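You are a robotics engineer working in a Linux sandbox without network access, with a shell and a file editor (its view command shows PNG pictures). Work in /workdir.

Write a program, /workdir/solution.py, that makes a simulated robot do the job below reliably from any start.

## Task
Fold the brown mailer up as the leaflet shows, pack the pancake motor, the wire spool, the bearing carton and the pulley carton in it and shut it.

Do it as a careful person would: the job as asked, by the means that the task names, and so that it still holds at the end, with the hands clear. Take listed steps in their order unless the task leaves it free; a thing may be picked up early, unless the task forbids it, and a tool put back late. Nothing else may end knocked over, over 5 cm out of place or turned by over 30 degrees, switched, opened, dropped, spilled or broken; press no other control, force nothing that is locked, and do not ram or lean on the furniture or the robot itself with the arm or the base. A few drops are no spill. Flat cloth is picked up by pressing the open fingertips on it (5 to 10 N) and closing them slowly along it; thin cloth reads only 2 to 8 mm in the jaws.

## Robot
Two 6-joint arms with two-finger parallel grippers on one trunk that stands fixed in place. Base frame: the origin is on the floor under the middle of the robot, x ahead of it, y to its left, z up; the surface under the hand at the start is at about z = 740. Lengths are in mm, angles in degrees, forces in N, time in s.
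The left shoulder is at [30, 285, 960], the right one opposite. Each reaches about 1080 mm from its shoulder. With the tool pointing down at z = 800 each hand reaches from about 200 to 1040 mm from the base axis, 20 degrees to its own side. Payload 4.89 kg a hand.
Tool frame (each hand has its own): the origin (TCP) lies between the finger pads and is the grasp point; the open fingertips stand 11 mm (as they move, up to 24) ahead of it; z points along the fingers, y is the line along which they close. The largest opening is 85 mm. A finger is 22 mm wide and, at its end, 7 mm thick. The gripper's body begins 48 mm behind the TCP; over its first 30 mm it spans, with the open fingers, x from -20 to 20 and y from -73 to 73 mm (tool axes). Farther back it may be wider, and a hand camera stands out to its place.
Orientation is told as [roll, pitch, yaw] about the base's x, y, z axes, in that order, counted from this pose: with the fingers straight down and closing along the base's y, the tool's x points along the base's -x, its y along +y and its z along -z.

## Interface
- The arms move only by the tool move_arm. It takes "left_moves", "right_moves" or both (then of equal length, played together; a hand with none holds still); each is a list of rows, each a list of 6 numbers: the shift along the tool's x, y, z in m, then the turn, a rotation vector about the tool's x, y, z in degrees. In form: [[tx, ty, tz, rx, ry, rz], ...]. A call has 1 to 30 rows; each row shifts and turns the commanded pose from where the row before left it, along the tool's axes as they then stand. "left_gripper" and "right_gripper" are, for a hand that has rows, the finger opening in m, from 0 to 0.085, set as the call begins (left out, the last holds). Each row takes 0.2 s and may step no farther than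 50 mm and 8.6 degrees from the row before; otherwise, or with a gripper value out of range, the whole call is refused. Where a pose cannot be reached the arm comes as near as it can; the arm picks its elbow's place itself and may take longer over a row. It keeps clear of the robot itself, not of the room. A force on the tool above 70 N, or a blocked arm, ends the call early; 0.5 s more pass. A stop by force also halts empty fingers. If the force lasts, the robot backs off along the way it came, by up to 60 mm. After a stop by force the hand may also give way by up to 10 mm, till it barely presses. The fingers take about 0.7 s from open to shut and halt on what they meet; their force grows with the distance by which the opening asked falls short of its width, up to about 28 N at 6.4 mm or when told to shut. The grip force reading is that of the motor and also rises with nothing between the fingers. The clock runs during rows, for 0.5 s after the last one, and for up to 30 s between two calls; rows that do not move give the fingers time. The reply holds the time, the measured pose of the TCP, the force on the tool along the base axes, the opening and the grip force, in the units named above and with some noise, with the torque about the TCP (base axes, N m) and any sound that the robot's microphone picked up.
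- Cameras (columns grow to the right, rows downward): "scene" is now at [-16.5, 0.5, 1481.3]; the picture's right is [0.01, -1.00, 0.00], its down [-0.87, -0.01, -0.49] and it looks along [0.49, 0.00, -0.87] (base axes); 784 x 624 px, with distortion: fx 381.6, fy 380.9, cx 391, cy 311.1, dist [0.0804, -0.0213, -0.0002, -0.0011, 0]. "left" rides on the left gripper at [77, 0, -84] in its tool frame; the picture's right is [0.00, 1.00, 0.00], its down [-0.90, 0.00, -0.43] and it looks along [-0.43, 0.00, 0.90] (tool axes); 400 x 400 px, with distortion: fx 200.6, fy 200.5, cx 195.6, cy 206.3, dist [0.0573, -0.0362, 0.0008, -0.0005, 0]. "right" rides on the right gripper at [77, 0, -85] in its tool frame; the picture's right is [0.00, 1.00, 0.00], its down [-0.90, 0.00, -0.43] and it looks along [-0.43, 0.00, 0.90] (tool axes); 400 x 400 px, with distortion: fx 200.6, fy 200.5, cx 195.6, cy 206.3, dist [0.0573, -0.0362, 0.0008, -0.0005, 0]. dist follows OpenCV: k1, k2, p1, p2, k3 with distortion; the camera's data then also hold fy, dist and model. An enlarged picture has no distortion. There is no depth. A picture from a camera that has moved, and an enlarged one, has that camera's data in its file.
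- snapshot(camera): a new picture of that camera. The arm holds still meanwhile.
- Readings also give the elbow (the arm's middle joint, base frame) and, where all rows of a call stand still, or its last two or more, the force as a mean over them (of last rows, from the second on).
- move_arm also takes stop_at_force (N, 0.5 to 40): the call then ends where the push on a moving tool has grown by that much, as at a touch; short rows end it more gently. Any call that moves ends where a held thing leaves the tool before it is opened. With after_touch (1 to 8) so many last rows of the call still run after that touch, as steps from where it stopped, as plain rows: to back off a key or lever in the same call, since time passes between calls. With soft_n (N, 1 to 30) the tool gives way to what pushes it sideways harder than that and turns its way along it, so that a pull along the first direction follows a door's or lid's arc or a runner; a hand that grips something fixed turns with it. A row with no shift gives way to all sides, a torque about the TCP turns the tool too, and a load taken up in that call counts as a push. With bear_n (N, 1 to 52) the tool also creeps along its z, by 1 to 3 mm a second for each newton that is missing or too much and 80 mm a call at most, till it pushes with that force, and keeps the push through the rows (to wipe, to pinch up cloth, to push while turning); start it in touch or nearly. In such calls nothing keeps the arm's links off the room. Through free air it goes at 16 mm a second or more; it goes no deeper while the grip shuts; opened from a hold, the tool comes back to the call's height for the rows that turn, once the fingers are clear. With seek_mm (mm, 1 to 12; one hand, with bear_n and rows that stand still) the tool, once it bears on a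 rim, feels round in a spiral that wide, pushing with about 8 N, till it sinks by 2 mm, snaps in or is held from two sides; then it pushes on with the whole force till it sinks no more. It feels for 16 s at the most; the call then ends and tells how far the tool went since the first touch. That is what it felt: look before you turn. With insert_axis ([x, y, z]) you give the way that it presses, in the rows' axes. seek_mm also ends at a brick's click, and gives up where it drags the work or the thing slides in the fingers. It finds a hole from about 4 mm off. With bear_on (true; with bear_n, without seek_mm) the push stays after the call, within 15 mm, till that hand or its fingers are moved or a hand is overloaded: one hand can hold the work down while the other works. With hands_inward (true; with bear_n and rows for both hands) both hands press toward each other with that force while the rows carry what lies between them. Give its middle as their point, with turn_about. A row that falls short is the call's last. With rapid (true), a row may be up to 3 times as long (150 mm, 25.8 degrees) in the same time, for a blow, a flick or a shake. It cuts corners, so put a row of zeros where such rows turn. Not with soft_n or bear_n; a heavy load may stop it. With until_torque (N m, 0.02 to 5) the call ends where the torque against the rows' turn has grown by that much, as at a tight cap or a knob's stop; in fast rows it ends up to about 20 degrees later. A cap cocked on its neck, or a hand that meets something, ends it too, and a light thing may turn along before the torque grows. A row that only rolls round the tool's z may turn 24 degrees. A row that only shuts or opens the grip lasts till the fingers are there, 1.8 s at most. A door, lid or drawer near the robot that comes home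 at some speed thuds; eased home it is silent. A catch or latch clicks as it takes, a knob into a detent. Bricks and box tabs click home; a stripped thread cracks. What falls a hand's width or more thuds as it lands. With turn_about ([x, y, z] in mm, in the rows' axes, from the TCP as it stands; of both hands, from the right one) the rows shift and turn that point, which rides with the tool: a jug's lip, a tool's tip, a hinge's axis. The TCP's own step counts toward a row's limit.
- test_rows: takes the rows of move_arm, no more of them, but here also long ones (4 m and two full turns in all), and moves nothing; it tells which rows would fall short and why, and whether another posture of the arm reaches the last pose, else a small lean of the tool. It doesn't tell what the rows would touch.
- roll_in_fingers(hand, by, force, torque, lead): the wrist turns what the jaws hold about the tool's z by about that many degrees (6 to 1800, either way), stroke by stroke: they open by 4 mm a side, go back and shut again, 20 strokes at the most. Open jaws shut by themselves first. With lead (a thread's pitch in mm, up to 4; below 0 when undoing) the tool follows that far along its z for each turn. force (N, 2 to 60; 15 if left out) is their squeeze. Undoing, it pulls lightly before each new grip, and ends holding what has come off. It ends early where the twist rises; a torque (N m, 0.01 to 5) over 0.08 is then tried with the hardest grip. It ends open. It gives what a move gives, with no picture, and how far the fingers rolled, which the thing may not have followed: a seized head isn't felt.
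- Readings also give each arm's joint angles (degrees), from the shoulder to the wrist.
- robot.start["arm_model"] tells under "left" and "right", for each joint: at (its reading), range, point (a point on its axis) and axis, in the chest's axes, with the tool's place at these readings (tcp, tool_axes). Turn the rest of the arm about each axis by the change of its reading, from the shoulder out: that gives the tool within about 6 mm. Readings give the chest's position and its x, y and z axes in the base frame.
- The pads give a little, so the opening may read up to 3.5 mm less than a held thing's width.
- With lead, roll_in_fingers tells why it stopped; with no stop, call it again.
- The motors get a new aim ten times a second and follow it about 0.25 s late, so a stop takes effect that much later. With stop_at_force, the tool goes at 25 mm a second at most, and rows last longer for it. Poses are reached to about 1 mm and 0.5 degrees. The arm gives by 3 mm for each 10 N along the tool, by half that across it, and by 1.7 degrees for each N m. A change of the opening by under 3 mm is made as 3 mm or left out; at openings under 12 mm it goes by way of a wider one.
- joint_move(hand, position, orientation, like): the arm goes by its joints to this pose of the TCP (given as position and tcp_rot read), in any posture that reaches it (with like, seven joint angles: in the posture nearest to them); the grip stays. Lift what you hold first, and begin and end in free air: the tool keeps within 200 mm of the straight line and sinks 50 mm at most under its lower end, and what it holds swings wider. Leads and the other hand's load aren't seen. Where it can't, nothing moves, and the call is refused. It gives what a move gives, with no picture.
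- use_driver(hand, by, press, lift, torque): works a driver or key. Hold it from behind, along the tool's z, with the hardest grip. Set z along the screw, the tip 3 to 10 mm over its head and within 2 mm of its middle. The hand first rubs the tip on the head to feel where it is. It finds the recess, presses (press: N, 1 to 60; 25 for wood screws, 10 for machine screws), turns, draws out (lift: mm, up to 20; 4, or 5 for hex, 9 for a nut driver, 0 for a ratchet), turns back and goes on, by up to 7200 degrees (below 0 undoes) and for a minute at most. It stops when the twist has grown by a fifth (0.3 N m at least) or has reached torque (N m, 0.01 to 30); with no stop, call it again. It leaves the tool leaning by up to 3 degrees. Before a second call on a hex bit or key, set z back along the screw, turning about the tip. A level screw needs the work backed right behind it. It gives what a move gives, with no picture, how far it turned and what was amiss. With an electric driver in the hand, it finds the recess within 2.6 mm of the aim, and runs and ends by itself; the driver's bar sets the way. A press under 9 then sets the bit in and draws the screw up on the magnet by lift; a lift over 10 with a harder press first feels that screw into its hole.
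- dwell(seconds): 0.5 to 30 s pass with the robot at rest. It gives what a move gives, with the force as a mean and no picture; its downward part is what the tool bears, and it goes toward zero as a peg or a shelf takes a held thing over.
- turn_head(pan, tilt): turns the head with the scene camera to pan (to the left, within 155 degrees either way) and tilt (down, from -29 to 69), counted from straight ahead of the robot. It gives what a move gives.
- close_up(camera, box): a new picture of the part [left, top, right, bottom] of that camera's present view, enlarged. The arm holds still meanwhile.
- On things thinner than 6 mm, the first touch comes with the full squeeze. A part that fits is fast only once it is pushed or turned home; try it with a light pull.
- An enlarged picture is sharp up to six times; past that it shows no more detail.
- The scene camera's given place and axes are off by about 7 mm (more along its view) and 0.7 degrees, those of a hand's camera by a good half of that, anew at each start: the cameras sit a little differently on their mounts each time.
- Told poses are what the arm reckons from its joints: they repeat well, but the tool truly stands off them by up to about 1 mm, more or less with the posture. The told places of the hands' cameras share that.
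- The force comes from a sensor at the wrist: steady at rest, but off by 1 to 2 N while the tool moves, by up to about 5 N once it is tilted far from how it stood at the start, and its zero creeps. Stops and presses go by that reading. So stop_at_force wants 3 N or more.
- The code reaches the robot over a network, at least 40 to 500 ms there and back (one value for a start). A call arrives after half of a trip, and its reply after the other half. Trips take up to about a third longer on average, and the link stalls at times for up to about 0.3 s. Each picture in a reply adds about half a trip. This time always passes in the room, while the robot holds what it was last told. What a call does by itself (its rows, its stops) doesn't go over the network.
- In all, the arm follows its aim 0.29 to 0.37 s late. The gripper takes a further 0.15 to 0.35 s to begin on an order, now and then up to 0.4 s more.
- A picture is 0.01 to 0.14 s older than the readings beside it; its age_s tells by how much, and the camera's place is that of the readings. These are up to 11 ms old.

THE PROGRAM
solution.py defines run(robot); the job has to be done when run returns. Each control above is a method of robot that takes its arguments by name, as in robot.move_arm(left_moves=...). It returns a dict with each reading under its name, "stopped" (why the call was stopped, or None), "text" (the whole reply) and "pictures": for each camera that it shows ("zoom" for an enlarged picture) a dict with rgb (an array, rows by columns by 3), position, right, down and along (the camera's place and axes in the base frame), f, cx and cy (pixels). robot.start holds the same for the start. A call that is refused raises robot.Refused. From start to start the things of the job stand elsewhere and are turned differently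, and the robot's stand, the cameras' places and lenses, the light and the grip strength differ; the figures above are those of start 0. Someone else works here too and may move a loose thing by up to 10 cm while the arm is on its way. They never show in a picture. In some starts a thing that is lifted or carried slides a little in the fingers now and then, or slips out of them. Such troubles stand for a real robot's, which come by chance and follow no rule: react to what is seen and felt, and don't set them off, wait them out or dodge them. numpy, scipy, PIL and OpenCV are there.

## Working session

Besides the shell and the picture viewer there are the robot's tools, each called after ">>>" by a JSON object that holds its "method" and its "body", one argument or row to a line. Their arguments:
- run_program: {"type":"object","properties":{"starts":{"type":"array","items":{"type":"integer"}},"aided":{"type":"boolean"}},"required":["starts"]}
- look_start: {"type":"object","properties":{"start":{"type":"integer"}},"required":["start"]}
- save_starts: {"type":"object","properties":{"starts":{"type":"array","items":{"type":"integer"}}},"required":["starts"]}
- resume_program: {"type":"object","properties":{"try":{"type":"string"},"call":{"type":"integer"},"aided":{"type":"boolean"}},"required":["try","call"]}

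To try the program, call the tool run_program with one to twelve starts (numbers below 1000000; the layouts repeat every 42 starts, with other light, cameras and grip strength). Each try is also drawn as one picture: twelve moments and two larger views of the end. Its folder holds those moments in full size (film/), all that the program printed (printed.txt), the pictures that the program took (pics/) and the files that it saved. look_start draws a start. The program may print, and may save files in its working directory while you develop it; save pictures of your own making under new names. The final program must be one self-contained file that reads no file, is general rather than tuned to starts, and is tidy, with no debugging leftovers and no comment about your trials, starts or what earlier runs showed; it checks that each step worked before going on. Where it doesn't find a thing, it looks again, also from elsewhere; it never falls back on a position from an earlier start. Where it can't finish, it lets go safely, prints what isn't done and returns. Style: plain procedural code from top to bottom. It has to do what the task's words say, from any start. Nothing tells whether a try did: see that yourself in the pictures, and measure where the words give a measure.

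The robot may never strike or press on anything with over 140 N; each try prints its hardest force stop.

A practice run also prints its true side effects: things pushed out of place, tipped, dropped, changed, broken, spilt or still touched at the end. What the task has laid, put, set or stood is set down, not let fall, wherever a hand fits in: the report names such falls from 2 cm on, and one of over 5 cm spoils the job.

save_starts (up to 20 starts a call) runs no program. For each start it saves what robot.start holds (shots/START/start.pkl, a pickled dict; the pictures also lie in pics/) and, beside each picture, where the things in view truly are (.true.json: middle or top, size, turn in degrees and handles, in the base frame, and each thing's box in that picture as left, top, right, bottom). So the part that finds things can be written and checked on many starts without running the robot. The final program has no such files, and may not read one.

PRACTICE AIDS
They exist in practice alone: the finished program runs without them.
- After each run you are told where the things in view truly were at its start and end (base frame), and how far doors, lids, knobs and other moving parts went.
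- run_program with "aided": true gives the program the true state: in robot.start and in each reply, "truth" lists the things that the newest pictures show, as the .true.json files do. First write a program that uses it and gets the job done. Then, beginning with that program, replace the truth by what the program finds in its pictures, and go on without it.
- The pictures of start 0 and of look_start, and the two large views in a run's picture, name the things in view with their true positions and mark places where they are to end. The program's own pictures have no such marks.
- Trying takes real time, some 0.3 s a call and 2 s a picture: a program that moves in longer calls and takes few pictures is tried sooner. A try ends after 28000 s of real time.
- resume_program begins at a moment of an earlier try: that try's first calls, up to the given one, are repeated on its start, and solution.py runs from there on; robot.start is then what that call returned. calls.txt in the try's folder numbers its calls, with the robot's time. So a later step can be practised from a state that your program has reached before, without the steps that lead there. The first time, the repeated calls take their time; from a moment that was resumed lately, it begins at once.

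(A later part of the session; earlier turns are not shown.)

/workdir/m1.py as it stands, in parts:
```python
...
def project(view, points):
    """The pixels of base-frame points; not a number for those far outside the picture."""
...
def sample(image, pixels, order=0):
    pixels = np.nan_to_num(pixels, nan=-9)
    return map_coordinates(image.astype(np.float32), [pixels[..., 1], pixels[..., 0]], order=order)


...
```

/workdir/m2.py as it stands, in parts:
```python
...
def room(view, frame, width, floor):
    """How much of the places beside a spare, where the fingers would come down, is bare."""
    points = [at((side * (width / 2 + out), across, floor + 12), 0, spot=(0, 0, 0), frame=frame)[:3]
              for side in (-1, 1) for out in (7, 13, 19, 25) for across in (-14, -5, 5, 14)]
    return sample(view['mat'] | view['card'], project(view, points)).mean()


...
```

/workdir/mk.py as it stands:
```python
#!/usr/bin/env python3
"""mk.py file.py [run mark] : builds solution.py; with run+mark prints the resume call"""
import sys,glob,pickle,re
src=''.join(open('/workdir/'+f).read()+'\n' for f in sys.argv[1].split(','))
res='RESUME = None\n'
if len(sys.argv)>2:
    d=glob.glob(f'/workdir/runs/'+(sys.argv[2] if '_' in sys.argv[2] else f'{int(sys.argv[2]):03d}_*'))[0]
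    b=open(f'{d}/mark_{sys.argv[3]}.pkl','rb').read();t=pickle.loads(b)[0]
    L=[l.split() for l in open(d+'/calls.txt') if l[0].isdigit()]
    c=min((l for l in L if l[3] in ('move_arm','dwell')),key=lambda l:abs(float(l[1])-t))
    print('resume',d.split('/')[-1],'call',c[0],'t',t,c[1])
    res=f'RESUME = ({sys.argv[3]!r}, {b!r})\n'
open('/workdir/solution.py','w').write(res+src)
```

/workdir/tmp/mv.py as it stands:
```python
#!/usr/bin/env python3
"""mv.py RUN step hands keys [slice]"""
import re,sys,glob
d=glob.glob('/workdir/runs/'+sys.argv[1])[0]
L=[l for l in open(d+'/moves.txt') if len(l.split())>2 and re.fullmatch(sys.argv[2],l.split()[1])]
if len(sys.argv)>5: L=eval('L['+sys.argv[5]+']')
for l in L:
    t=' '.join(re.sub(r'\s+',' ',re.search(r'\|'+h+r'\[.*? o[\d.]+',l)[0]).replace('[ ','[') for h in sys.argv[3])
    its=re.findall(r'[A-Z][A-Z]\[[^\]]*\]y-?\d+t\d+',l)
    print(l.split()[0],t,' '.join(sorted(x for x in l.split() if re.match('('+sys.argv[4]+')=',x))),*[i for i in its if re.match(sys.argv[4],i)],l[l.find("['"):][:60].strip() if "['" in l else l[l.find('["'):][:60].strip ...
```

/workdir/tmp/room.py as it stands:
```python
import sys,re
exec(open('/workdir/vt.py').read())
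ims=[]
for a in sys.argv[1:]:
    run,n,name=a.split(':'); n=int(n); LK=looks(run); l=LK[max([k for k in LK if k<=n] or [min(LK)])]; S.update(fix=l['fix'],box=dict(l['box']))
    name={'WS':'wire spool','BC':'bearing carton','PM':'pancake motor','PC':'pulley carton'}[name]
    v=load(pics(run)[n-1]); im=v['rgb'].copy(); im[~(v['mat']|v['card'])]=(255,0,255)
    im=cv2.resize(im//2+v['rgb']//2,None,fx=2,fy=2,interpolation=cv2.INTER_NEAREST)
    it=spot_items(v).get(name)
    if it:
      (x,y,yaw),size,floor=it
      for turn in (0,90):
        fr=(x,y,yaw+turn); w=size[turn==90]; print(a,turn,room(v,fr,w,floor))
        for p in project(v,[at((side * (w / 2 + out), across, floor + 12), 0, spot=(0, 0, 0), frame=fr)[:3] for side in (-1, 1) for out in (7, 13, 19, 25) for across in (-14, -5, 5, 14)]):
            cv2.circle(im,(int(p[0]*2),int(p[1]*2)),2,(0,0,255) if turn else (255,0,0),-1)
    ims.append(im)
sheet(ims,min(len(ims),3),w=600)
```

View /workdir/tmp/s.png

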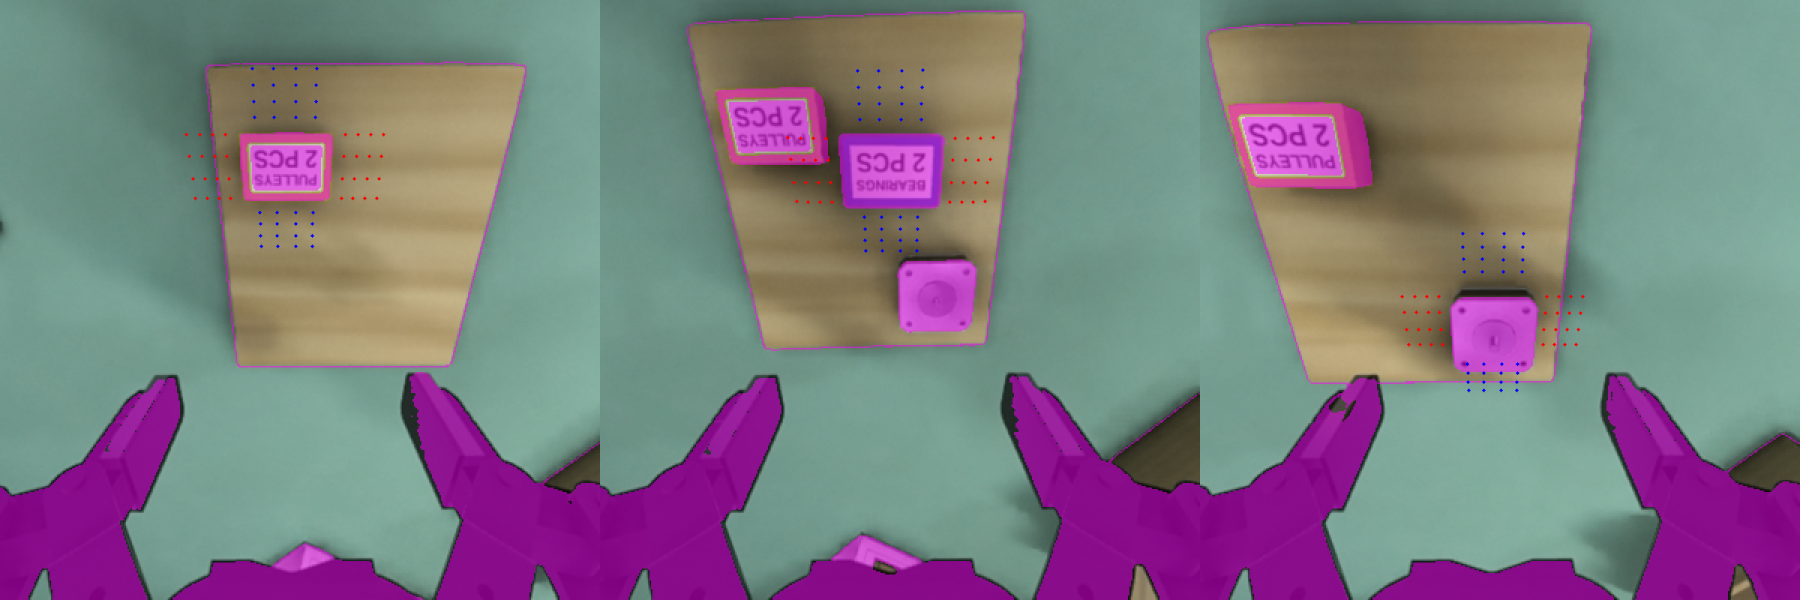

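```bash
cd /workdir && python3 - <<'EOF'
s=open('m2.py').read()
s=s.replace("""    return sample(view['mat'] | view['card'], project(view, points)).mean()
""","""    bare = cv2.morphologyEx((view['mat'] | view['card']).astype(np.uint8), cv2.MORPH_CLOSE, np.ones((5, 5)))
    return sample(bare, project(view, points)).mean()
""")
open('m2.py','w').write(s)
EOF
python3 tmp/room.py 041_start17:25:PC 041_start17:12:BC 041_start17:21:PM; cp m1.py tmp/m1_d.py; cp m2.py tmp/m2_d.py; ./mk.py m1.py,m2.py,dev.py
```

```text
041_start17:25:PC 0 1.0
041_start17:25:PC 90 1.0
041_start17:12:BC 0 0.8125
041_start17:12:BC 90 1.0
041_start17:21:PM 0 1.0
041_start17:21:PM 90 0.875
```

>>> {"method": "run_program", "body": {
  "starts": [9,5,1,3],
  "aided": true
}}

```text
start 9: the program ran to its end; ended at 644 s after 351 calls; force stops 0; side effects: none; picture: runs/042_start9/film.png
truly, at the start (base frame, mm): brown mailer middle [306.0, 135.0, 741.0], turned -101.0 degrees; pancake motor middle [430.0, -127.0, 764.0], turned -80.0 degrees; brown mailer inside top [310.0, 134.0, 743.0], turned -101.0 degrees; wire spool middle [444.0, -201.0, 758.0], turned -80.0 degrees; bearing carton middle [348.0, -141.0, 758.0], turned -80.0 degrees; pulley carton middle [361.0, -216.0, 759.0], turned -80.0 degrees; spares board middle [396.0, -171.0, 744.0], turned -80.0 degrees; mailer leaflet middle [754.0, 188.0, 873.0], turned -86.0 degrees; brown mailer tuck flap middle [551.0, 86.0, 741.0], turned to -0.0 degrees (shut 90.0, open 0.0); brown mailer lid middle [472.0, 101.0, 741.0], turned to -0.0 degrees (shut 90.0, open 0.0); brown mailer left lid wing middle [494.0, 203.0, 741.0], turned to 0.0 degrees (shut 90.0, open 0.0); brown mailer right lid wing middle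 [453.0, 0.0, 741.0], turned to 0.0 degrees (shut 90.0, open 0.0); brown mailer back wall middle [390.0, 118.0, 741.0], turned to -0.0 degrees (shut 90.0, open 0.0); brown mailer left back ear middle [411.0, 231.0, 741.0], turned to 0.0 degrees (shut 90.0, open 0.0); brown mailer right back ear middle [366.0, 6.0, 741.0], turned to 0.0 degrees (shut 90.0, open 0.0); brown mailer left outer wall middle [330.0, 255.0, 741.0], turned to -0.0 degrees (shut 90.0, open 0.0)
truly, at the end (base frame, mm): brown mailer middle [417.0, 174.0, 741.0], turned -92.0 degrees; spares board middle [396.0, -171.0, 744.0], turned -80.0 degrees; brown mailer left wall top middle [420.0, 264.0, 799.0], turned to 92.5 degrees (shut 90.0, open 0.0); brown mailer right wall top middle [413.0, 84.0, 799.0], turned to 92.2 degrees (shut 90.0, open 0.0); brown mailer left outer wall middle [420.0, 267.0, 771.0], turned to 89.5 degrees (shut 90.0, open 0.0); brown mailer left lid wing middle [420.0, 255.0, 776.0], turned to 91.6 degrees (shut 90.0, open 0.0); brown mailer left inner wall middle [420.0, 260.0, 771.0], turned to 86.8 degrees (shut 90.0, open 0.0); brown mailer right outer wall middle [413.0, 80.0, 771.0], turned to 89.5 degrees (shut 90.0, open 0.0); brown mailer right inner wall middle [413.0, 87.0, 771.0], turned to 87.0 degrees (shut 90.0, open 0.0); brown mailer right lid wing middle [414.0, 93.0, 776.0], turned to 92.5 degrees (shut 90.0, open 0.0); blue shop towel middle [520.0, 677.0, 754.0], its own corners [[543.0, 669.0, 741.0], [576.0, 736.0, 743.0], [553.0, 695.0, 761.0], [436.0, 594.0, 741.0]], 29% lying open; brown mailer lid middle [417.0, 174.0, 797.0], turned to 91.3 degrees (shut 90.0, open 0.0); brown mailer back wall middle [472.0, 172.0, 771.0], turned to 91.1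 degrees (shut 90.0, open 0.0); brown mailer tuck flap middle [363.0, 176.0, 769.0], turned to 88.3 degrees (shut 90.0, open 0.0); brown mailer front wall middle [360.0, 176.0, 770.0], turned to 89.3 degrees (shut 90.0, open 0.0); mailer leaflet middle [754.0, 188.0, 873.0], turned -86.0 degrees
truly, parts that move: brown mailer tuck flap turns from 90 (shut) to 0 (open) degrees: -0 at the start, -8.8 to 115.3 on the way, 88.3 at the end; brown mailer lid turns from 90 (shut) to 0 (open) degrees: -0 at the start, -73.7 to 91.3 on the way, 91.3 at the end; brown mailer left lid wing turns from 90 (shut) to 0 (open) degrees: 0 at the start, 0 to 155.7 on the way, 91.6 at the end; brown mailer right lid wing turns from 90 (shut) to 0 (open) degrees: 0 at the start, 0 to 157 on the way, 92.5 at the end; brown mailer back wall turns from 90 (shut) to 0 (open) degrees: -0 at the start, -0 to 162.1 on the way, 91.1 at the end; brown mailer left back ear turns from 90 (shut) to 0 (open) degrees: 0 at the start, -78.8 to 153.2 on the way, 89.5 at the end; brown mailer right back ear turns from 90 (shut) to 0 (open) degrees: 0 at the start, -78.8 to 157.4 on the way, 89.5 at the end; brown mailer left outer wall turns from 90 (shut) to 0 (open) degrees: -0 at the start, -0 to 90.4 on the way, 89.5 at the end
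The mailer is folded, packed and shut.

start 5: the program ran to its end; ended at 665 s after 354 calls; force stops 0; side effects: none; picture: runs/042_start5/film.png
truly, at the start (base frame, mm): brown mailer middle [308.0, 211.0, 741.0], turned -94.0 degrees; pancake motor middle [451.0, -177.0, 764.0], turned -109.0 degrees; brown mailer inside top [312.0, 211.0, 743.0], turned -94.0 degrees; wire spool middle [426.0, -249.0, 758.0], turned -109.0 degrees; bearing carton middle [371.0, -149.0, 758.0], turned -109.0 degrees; pulley carton middle [346.0, -221.0, 759.0], turned -109.0 degrees; spares board middle [399.0, -199.0, 744.0], turned -109.0 degrees; mailer leaflet middle [742.0, 199.0, 873.0], turned -79.0 degrees; brown mailer tuck flap middle [557.0, 193.0, 741.0], turned to -0.0 degrees (shut 90.0, open 0.0); brown mailer right lid wing middle [470.0, 96.0, 741.0], turned to 0.0 degrees (shut 90.0, open 0.0); brown mailer lid middle [477.0, 199.0, 741.0], turned to -0.0 degrees (shut 90.0, open 0.0); brown mailer back wall middle [393.0, 205.0, 741.0], turned to -0.0 degrees (shut 90.0, open 0.0); brown mailer right back ear middle [384.0, 91.0, 741.0], turned to 0.0 degrees (shut 90.0, open 0.0); brown mailer left lid wing middle [485.0, 302.0, 741.0], turned to 0.0 degrees (shut 90.0, open 0.0); brown mailer left back ear middle [400.0, 320.0, 741.0], turned to 0.0 degrees (shut 90.0, open 0.0); brown mailer right inner wall middle [295.0, 25.0, 741.0], turned to 0.0 degrees (shut 90.0, open 0.0)
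truly, at the end (base frame, mm): brown mailer middle [416.0, 171.0, 741.0], turned -92.0 degrees; spares board middle [399.0, -199.0, 744.0], turned -109.0 degrees; brown mailer left wall top middle [418.0, 261.0, 799.0], turned to 92.9 degrees (shut 90.0, open 0.0); brown mailer right wall top middle [413.0, 81.0, 799.0], turned to 92.4 degrees (shut 90.0, open 0.0); brown mailer left outer wall middle [418.0, 265.0, 771.0], turned to 89.5 degrees (shut 90.0, open 0.0); brown mailer left lid wing middle [418.0, 253.0, 776.0], turned to 90.3 degrees (shut 90.0, open 0.0); brown mailer left inner wall middle [418.0, 257.0, 771.0], turned to 86.4 degrees (shut 90.0, open 0.0); brown mailer right outer wall middle [413.0, 78.0, 771.0], turned to 89.5 degrees (shut 90.0, open 0.0); brown mailer right inner wall middle [413.0, 85.0, 771.0], turned to 86.9 degrees (shut 90.0, open 0.0); brown mailer right lid wing middle [414.0, 91.0, 776.0], turned to 94.7 degrees (shut 90.0, open 0.0); blue shop towel middle [520.0, 677.0, 754.0], its own corners [[543.0, 669.0, 741.0], [576.0, 736.0, 743.0], [553.0, 695.0, 761.0], [436.0, 594.0, 741.0]], 29% lying open; brown mailer lid middle [416.0, 171.0, 797.0], turned to 91.3 degrees (shut 90.0, open 0.0); brown mailer back wall middle [472.0, 170.0, 771.0], turned to 91.1 degrees (shut 90.0, open 0.0); brown mailer tuck flap middle [362.0, 172.0, 769.0], turned to 88.3 degrees (shut 90.0, open 0.0); brown mailer front wall middle [359.0, 173.0, 770.0], turned to 89.3 degrees (shut 90.0, open 0.0); mailer leaflet middle [742.0, 199.0, 873.0], turned -79.0 degrees
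truly, parts that move: brown mailer tuck flap turns from 90 (shut) to 0 (open) degrees: -0 at the start, -10 to 115.4 on the way, 88.3 at the end; brown mailer right lid wing turns from 90 (shut) to 0 (open) degrees: 0 at the start, 0 to 160.7 on the way, 94.7 at the end; brown mailer lid turns from 90 (shut) to 0 (open) degrees: -0 at the start, -75 to 91.3 on the way, 91.3 at the end; brown mailer back wall turns from 90 (shut) to 0 (open) degrees: -0 at the start, -0 to 162.1 on the way, 91.1 at the end; brown mailer right back ear turns from 90 (shut) to 0 (open) degrees: 0 at the start, -78.9 to 156.7 on the way, 89.5 at the end; brown mailer left lid wing turns from 90 (shut) to 0 (open) degrees: 0 at the start, 0 to 153.6 on the way, 90.3 at the end; brown mailer left back ear turns from 90 (shut) to 0 (open) degrees: 0 at the start, -78.9 to 151.6 on the way, 89.5 at the end; brown mailer right inner wall turns from 90 (shut) to 0 (open) degrees: 0 at the start, 0 to 110.8 on the way, 86.9 at the end
The mailer is folded, packed and shut.

start 1: the program ran to its end; ended at 672 s after 351 calls; force stops 0; side effects: none; picture: runs/042_start1/film.png
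truly, at the start (base frame, mm): brown mailer middle [363.0, 155.0, 741.0], turned -115.0 degrees; pancake motor middle [402.0, -145.0, 764.0], turned -91.0 degrees; brown mailer inside top [367.0, 153.0, 743.0], turned -115.0 degrees; wire spool middle [400.0, -221.0, 758.0], turned -91.0 degrees; bearing carton middle [318.0, -143.0, 758.0], turned -91.0 degrees; pulley carton middle [316.0, -219.0, 759.0], turned -91.0 degrees; mailer leaflet middle [765.0, 143.0, 873.0], turned -90.0 degrees; spares board middle [359.0, -182.0, 744.0], turned -91.0 degrees; brown mailer left lid wing middle [561.0, 178.0, 741.0], turned to 0.0 degrees (shut 90.0, open 0.0); brown mailer tuck flap middle [590.0, 51.0, 741.0], turned to -0.0 degrees (shut 90.0, open 0.0); brown mailer lid middle [517.0, 84.0, 741.0], turned to -0.0 degrees (shut 90.0, open 0.0); brown mailer left back ear middle [487.0, 224.0, 741.0], turned to 0.0 degrees (shut 90.0, open 0.0); brown mailer right lid wing middle [475.0, -10.0, 741.0], turned to 0.0 degrees (shut 90.0, open 0.0); brown mailer back wall middle [441.0, 119.0, 741.0], turned to -0.0 degrees (shut 90.0, open 0.0); brown mailer left outer wall middle [414.0, 266.0, 741.0], turned to -0.0 degrees (shut 90.0, open 0.0); brown mailer left wall top middle [427.0, 296.0, 741.0], turned to 0.0 degrees (shut 90.0, open 0.0)
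truly, at the end (base frame, mm): brown mailer middle [419.0, 172.0, 741.0], turned -91.0 degrees; spares board middle [359.0, -182.0, 744.0], turned -91.0 degrees; brown mailer left wall top middle [421.0, 262.0, 799.0], turned to 92.7 degrees (shut 90.0, open 0.0); brown mailer right wall top middle [417.0, 82.0, 799.0], turned to 92.7 degrees (shut 90.0, open 0.0); brown mailer left outer wall middle [421.0, 266.0, 771.0], turned to 89.5 degrees (shut 90.0, open 0.0); brown mailer left lid wing middle [421.0, 254.0, 776.0], turned to 90.7 degrees (shut 90.0, open 0.0); brown mailer left inner wall middle [421.0, 259.0, 771.0], turned to 86.6 degrees (shut 90.0, open 0.0); brown mailer right outer wall middle [417.0, 79.0, 771.0], turned to 89.5 degrees (shut 90.0, open 0.0); brown mailer right inner wall middle [417.0, 86.0, 771.0], turned to 86.6 degrees (shut 90.0, open 0.0); brown mailer right lid wing middle [418.0, 91.0, 776.0], turned to 93.0 degrees (shut 90.0, open 0.0); blue shop towel middle [519.0, 677.0, 754.0], its own corners [[542.0, 669.0, 741.0], [575.0, 736.0, 743.0], [553.0, 696.0, 761.0], [436.0, 594.0, 741.0]], 29% lying open; brown mailer lid middle [419.0, 172.0, 797.0], turned to 91.4 degrees (shut 90.0, open 0.0); brown mailer back wall middle [475.0, 171.0, 771.0], turned to 91.0 degrees (shut 90.0, open 0.0); brown mailer tuck flap middle [365.0, 173.0, 769.0], turned to 88.2 degrees (shut 90.0, open 0.0); brown mailer front wall middle [362.0, 173.0, 770.0], turned to 89.3 degrees (shut 90.0, open 0.0); mailer leaflet middle [765.0, 143.0, 873.0], turned -90.0 degrees
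truly, parts that move: brown mailer left lid wing turns from 90 (shut) to 0 (open) degrees: 0 at the start, 0 to 154.1 on the way, 90.7 at the end; brown mailer tuck flap turns from 90 (shut) to 0 (open) degrees: -0 at the start, -10.9 to 115.4 on the way, 88.2 at the end; brown mailer lid turns from 90 (shut) to 0 (open) degrees: -0 at the start, -74.1 to 91.4 on the way, 91.4 at the end; brown mailer left back ear turns from 90 (shut) to 0 (open) degrees: 0 at the start, -78.8 to 152.9 on the way, 89.5 at the end; brown mailer right lid wing turns from 90 (shut) to 0 (open) degrees: 0 at the start, 0 to 157.9 on the way, 93 at the end; brown mailer back wall turns from 90 (shut) to 0 (open) degrees: -0 at the start, -0.1 to 162.2 on the way, 91 at the end; brown mailer left outer wall turns from 90 (shut) to 0 (open) degrees: -0 at the start, -0.1 to 90.5 on the way, 89.5 at the end; brown mailer left wall top turns from 90 (shut) to 0 (open) degrees: 0 at the start, 0 to 99.4 on the way, 92.7 at the end
The mailer is folded, packed and shut.

start 3: the program ran to its end; ended at 655 s after 343 calls; force stops 0; side effects: none; picture: runs/042_start3/film.png
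truly, at the start (base frame, mm): brown mailer middle [377.0, 165.0, 741.0], turned -108.0 degrees; pancake motor middle [386.0, -124.0, 764.0], turned -70.0 degrees; brown mailer inside top [381.0, 164.0, 743.0], turned -108.0 degrees; wire spool middle [412.0, -195.0, 758.0], turned -70.0 degrees; bearing carton middle [307.0, -153.0, 758.0], turned -70.0 degrees; pulley carton middle [333.0, -224.0, 759.0], turned -70.0 degrees; brown mailer left lid wing middle [571.0, 209.0, 741.0], turned to 0.0 degrees (shut 90.0, open 0.0); brown mailer left back ear middle [493.0, 248.0, 741.0], turned to 0.0 degrees (shut 90.0, open 0.0); mailer leaflet middle [755.0, 155.0, 873.0], turned -92.0 degrees; brown mailer lid middle [538.0, 112.0, 741.0], turned to -0.0 degrees (shut 90.0, open 0.0); brown mailer back wall middle [458.0, 138.0, 741.0], turned to -0.0 degrees (shut 90.0, open 0.0); brown mailer tuck flap middle [614.0, 86.0, 741.0], turned to -0.0 degrees (shut 90.0, open 0.0); brown mailer left outer wall middle [416.0, 281.0, 741.0], turned to -0.0 degrees (shut 90.0, open 0.0); brown mailer left wall top middle [426.0, 312.0, 741.0], turned to 0.0 degrees (shut 90.0, open 0.0); brown mailer left inner wall middle [436.0, 342.0, 741.0], turned to 0.0 degrees (shut 90.0, open 0.0); brown mailer right lid wing middle [506.0, 13.0, 741.0], turned to 0.0 degrees (shut 90.0, open 0.0)
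truly, at the end (base frame, mm): brown mailer middle [416.0, 172.0, 741.0], turned -91.0 degrees; spares board middle [359.0, -174.0, 744.0], turned -70.0 degrees; brown mailer left wall top middle [417.0, 263.0, 799.0], turned to 93.1 degrees (shut 90.0, open 0.0); brown mailer right wall top middle [415.0, 82.0, 799.0], turned to 91.4 degrees (shut 90.0, open 0.0); brown mailer left outer wall middle [417.0, 266.0, 771.0], turned to 89.5 degrees (shut 90.0, open 0.0); brown mailer left inner wall middle [417.0, 259.0, 771.0], turned to 86.2 degrees (shut 90.0, open 0.0); brown mailer left lid wing middle [418.0, 253.0, 776.0], turned to 94.0 degrees (shut 90.0, open 0.0); brown mailer right outer wall middle [415.0, 79.0, 771.0], turned to 89.5 degrees (shut 90.0, open 0.0); brown mailer right lid wing middle [416.0, 90.0, 776.0], turned to 90.4 degrees (shut 90.0, open 0.0); brown mailer right inner wall middle [415.0, 86.0, 771.0], turned to 87.9 degrees (shut 90.0, open 0.0); blue shop towel middle [520.0, 677.0, 754.0], its own corners [[543.0, 669.0, 741.0], [576.0, 736.0, 743.0], [553.0, 695.0, 761.0], [436.0, 594.0, 741.0]], 29% lying open; brown mailer lid middle [417.0, 172.0, 797.0], turned to 91.3 degrees (shut 90.0, open 0.0); brown mailer back wall middle [472.0, 172.0, 771.0], turned to 91.1 degrees (shut 90.0, open 0.0); brown mailer tuck flap middle [362.0, 173.0, 769.0], turned to 88.3 degrees (shut 90.0, open 0.0); brown mailer front wall middle [359.0, 173.0, 770.0], turned to 89.3 degrees (shut 90.0, open 0.0); mailer leaflet middle [755.0, 155.0, 873.0], turned -92.0 degrees
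truly, parts that move: brown mailer left lid wing turns from 90 (shut) to 0 (open) degrees: 0 at the start, 0 to 159.5 on the way, 94 at the end; brown mailer left back ear turns from 90 (shut) to 0 (open) degrees: 0 at the start, -78.9 to 149.2 on the way, 89.5 at the end; brown mailer lid turns from 90 (shut) to 0 (open) degrees: -0 at the start, -74.2 to 91.3 on the way, 91.3 at the end; brown mailer back wall turns from 90 (shut) to 0 (open) degrees: -0 at the start, -0 to 162.1 on the way, 91.1 at the end; brown mailer tuck flap turns from 90 (shut) to 0 (open) degrees: -0 at the start, -9.4 to 114.9 on the way, 88.3 at the end; brown mailer left outer wall turns from 90 (shut) to 0 (open) degrees: -0 at the start, -0 to 90.5 on the way, 89.5 at the end; brown mailer left wall top turns from 90 (shut) to 0 (open) degrees: 0 at the start, 0 to 99.4 on the way, 93.1 at the end; brown mailer left inner wall turns from 90 (shut) to 0 (open) degrees: 0 at the start, 0 to 108.7 on the way, 86.2 at the end
The mailer is folded, packed and shut.
```

View /workdir/runs/042_start3/film.png

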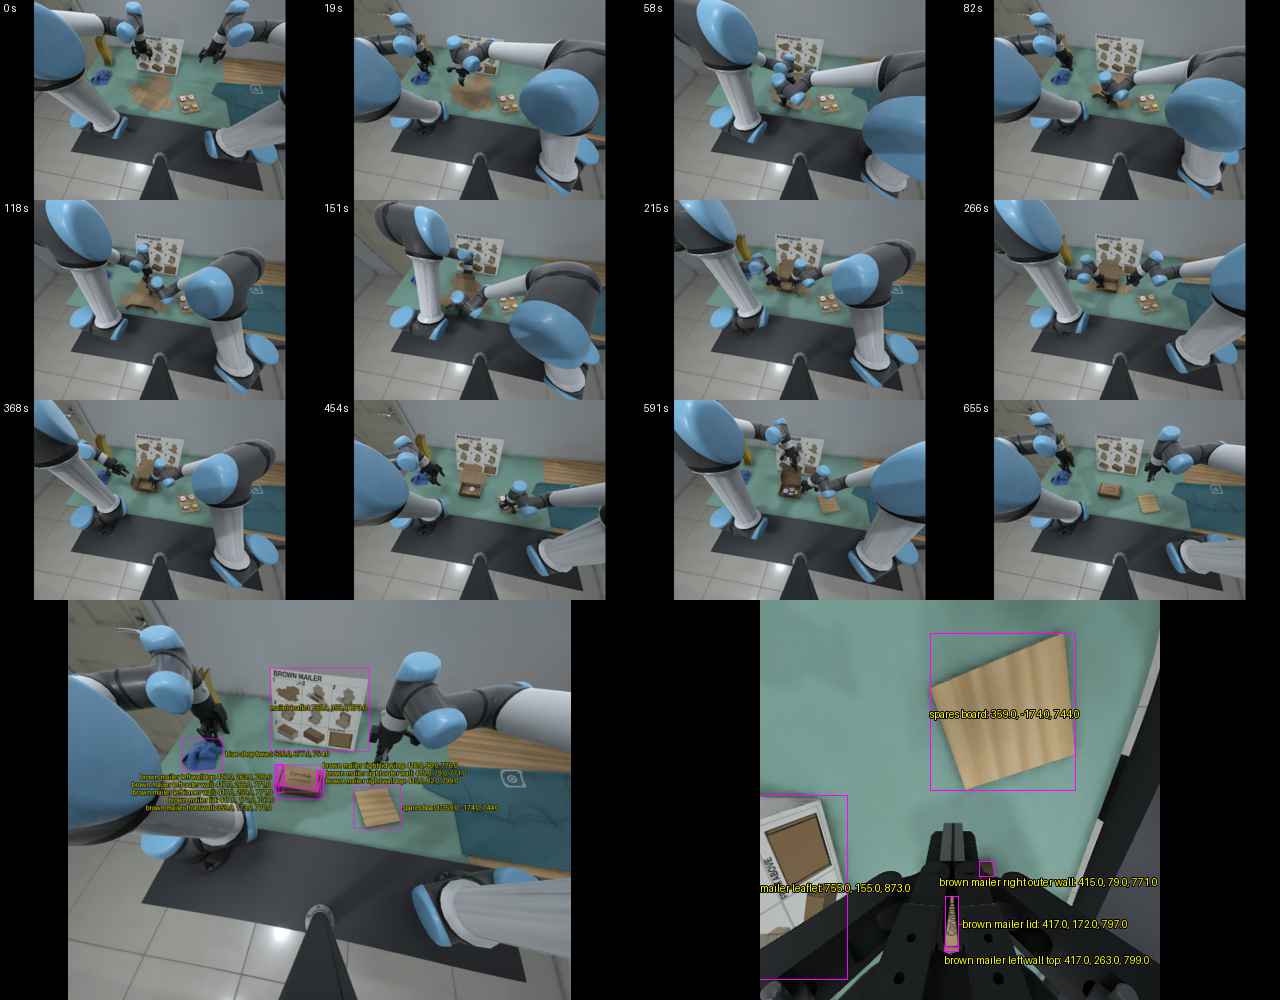

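```bash
cd /workdir; for s in 9 5 1 3; do echo == $s; python3 tmp/mv.py 042_start$s pc r 'WS|BC|PM|PC' '-1:' | cut -c1-230; grep -c '!!' runs/042_start$s/log.txt; grep -o 'q0\.[0-9]*' runs/042_start$s/log.txt | sort | head -3 | tr '\n' ' '; done; cat tmp/errs.py | head -20; python3 tmp/errs.py 042_start9 042_start5 042_start1 042_start3 2>&1 | tail -40
```

```text
== 9
513.8 |r[51.1 0. 111.1] F[-1. -0. -0.5] o48.9  PM[-44.6  -0.3  18. ]y0t0 WS[ 5.3 24.  12. ]y-80t0 BC[  5.6 -21.   12. ]y-90t0 PC[51.4  0.3 13. ]y0t0 
4
q0.81 q0.86 q0.87 == 5
525.4 |r[51. 1.1 111.3] F[0.9 0.6 -0.2] o48.8  PM[-43.7   1.4  18. ]y0t0 WS[ 6.2 24.6 12. ]y-109t0 BC[  6.4 -20.4  12. ]y-90t0 PC[51.3  1.7 13. ]y0t0 
3
q0.84 q0.88 q0.89 == 1
532.1 |r[50.3 -0.2 110.4] F[-0.5 -0.2 -0.3] o48.6  PM[-44.7  -1.   18. ]y1t0 WS[ 4.2 23.1 12. ]y-91t0 BC[  5.3 -21.9  12. ]y-90t0 PC[51.3  0.3 13. ]y0t0 
6
q0.91 q0.91 q0.91 == 3
520.4 |r[51.9 -0.3 110.3] F[-0.2 -0.3 0.1] o49.0  PM[-44.5   0.7  18. ]y-1t0 WS[ 6.2 25.3 12. ]y-71t0 BC[  6.7 -19.7  12. ]y-91t0 PC[51.5  0.8 13. ]y-1t0 
3
q0.82 q0.83 q0.83 import sys,glob,pickle,numpy as np,collections
np.set_printoptions(suppress=True, precision=1, linewidth=200)
D=collections.OrderedDict()
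for run in sys.argv[1:]:
  for d in sorted(glob.glob(f'/workdir/runs/{run}*')):
    cnt=collections.Counter()
    try: ls=pickle.load(open(d+'/looks.pkl','rb'))
    except Exception: continue
    for l in ls:
        cnt[l['step']]+=1; m=l['truth'].get('brown mailer')
        if not m: D.setdefault((l['step'],cnt[l['step']]),[]).append(f"q{l['q']:.2f}"); continue
        e=np.array([l['box'][k] for k in('x','y','yaw')])-(*m['centre'][:2],m['yaw'])
        D.setdefault((l['step'],cnt[l['step']]),[]).append(f"q{l['q']:.2f} {e[0]:.1f},{e[1]:.1f},{e[2]:.1f}")
for k,v in D.items():
    if k[0]!='see' and k[1]<4: print(k[0],k[1],' | '.join(v))
slide 1 q0.92 1.8,-0.1,-0.9 | q0.90 0.2,0.8,-0.1
slide 2 q0.92 1.8,0.6,-0.1 | q0.88 0.1,0.7,-0.4
front 1 q0.94 3.0,0.7,0.2 | q0.97 1.3,1.9,-0.3 | q0.95 2.5,0.3,0.5 | q0.95 -0.3,-1.9,-0.6
front 2 q0.95 1.3,-1.1,-0.1 | q0.97 0.2,0.7,-0.5 | q0.95 0.5,0.3,0.3 | q0.97 -0.8,-0.5,-0.6
front 3 q0.97 0.7,-0.9,-0.4 | q0.96 -0.6,0.8,0.1 | q0.92 1.3,0.8,0.1 | q0.97 -0.5,-0.2,0.2
near 1 q0.95 0.9,-1.1,-0.4 | q0.97 -0.5,1.1,0.1 | q0.97 1.2,0.8,0.0 | q0.93 -0.7,-0.1,0.2
near 2 q0.90 0.9,-1.5,-0.5 | q0.94 -0.8,1.2,-0.0 | q1.00 0.3,0.2,-0.2 | q0.92 -0.4,-0.5,-0.6
back 1 q0.98 1.1,-0.2,-0.4 | q0.97 0.1,0.7,0.0 | q0.98 0.7,0.3,-0.1 | q0.99 0.2,-0.5,-0.4
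back 2 q0.99 2.7,0.3,-0.1 | q0.99 2.5,1.0,0.0 | q1.00 3.2,-0.9,0.2 | q0.98 0.4,-1.0,-0.5
back 3 q0.94 1.3,-1.4,-0.3 | q0.97 0.1,0.8,0.1 | q0.93 0.4,0.5,-0.1 | q0.96 -0.5,-0.6,-0.4
far 1 q0.98 1.1,-0.8,-0.4 | q0.84 -0.6,1.1,0.2 | q0.99 0.9,0.8,-0.2 | q0.95 -0.7,-0.4,-0.3
far 2 q0.97 1.0,-2.0,-0.7 | q0.95 -0.7,0.6,0.1 | q0.97 1.1,0.5,-0.2 | q0.96 -0.4,-0.9,-0.2
earsL 1 q0.95 1.2,-0.8,-0.6 | q0.95 -0.1,0.3,0.1 | q0.98 1.0,0.4,-0.1 | q0.95 -0.2,-0.3,-0.2
earsL 2 q0.92 1.2,1.8,-0.3 | q0.91 -1.4,2.8,-0.4 | q0.92 2.5,1.0,0.2 | q0.94 -1.5,-0.6,-0.4
earsR 1 q0.96 1.5,0.1,-0.2 | q0.94 0.9,1.2,0.2 | q0.95 1.9,0.2,0.0 | q0.96 -0.4,-1.6,-0.2
earsR 2 q0.92 2.3,-1.2,-0.7 | q0.90 1.2,-0.0,-0.1 | q0.93 1.0,-0.6,-0.2 | q0.93 0.5,-0.7,-0.3
sideR 1 q0.92 0.8,-1.7,-0.6 | q0.89 0.1,-0.2,-0.1 | q0.91 1.5,-0.4,-0.3 | q0.92 -0.0,-1.0,-0.0
rollR 1 q0.90 1.7,-1.1,0.2 | q0.89 0.3,0.6,-0.2 | q0.96 0.4,-0.2,-0.5 | q0.94 -0.2,-1.0,-0.3
sideL 1 q0.94 0.3,-0.6,-0.9 | q0.94 -0.5,1.0,0.1 | q0.94 1.0,0.3,-0.2 | q0.96 -0.7,-0.3,-0.1
sideL 2 q0.91 1.4,2.1,-0.5 | q0.91 0.5,4.3,0.2 | q0.96 1.3,2.9,-0.1 | q0.88 -0.3,-0.9,0.1
rollL 1 q0.87 1.3,1.4,-0.5 | q0.91 0.9,1.8,0.2 | q0.93 2.1,0.7,0.1 | q0.92 -0.3,-1.3,0.1
mid 1 q0.95 -0.2,-1.3,-0.7 | q0.97 -1.6,1.1,0.2 | q0.91 -0.8,0.9,-0.0 | q0.98 -1.5,0.3,0.3
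mid 2 q0.99 0.2,-0.7,-0.3 | q1.00 -0.6,1.1,-0.0 | q0.96 -0.4,0.8,-0.1 | q0.97 -1.4,-0.3,-0.3
ws 1 q0.87 1.1,0.2,-0.2 | q0.90 1.0,2.2,0.0 | q0.93 1.9,1.8,-0.0 | q0.83 -1.3,-2.5,-0.6
bc 1 q0.86 1.1,0.6,-0.3 | q0.90 0.9,2.1,-0.1 | q0.93 1.9,1.2,-0.1 | q0.83 -1.3,-2.7,-0.6
pm 1 q0.87 1.2,0.5,-0.2 | q0.90 0.9,2.1,-0.1 | q0.93 1.8,1.6,-0.1 | q0.82 -1.3,-2.6,-0.6
pc 1 q0.81 1.0,0.4,-0.3 | q0.90 0.5,2.3,-0.2 | q0.94 1.9,1.3,-0.2 | q0.83 -1.2,-2.5,-0.6
wingL 1 q0.90 2.5,2.5,0.1 | q0.91 2.0,2.9,0.0 | q0.91 1.8,2.1,0.1 | q0.86 0.3,-0.9,-0.1
wingR 1 q0.96 1.5,-0.4,-0.6 | q0.92 0.4,0.2,-0.3 | q0.95 1.2,-0.1,-0.2 | q0.96 0.6,-1.3,0.5
tuck 1 q0.89 1.4,-0.7,-1.0 | q0.92 -0.1,0.2,-0.6 | q0.93 0.2,0.1,-0.5 | q0.89 0.0,-0.9,0.1
lid 1 q0.98 2.0,-0.2,-0.2 | q0.97 2.0,0.9,0.6 | q1.00 1.9,0.3,-0.2 | q0.97 -0.4,-2.3,0.1
shut 1 q0.99 0.3,-0.3,-0.4 | q1.00 0.7,0.9,0.4 | q0.97 -0.5,1.5,-0.1 | q0.97 -1.5,-1.8,0.2
```

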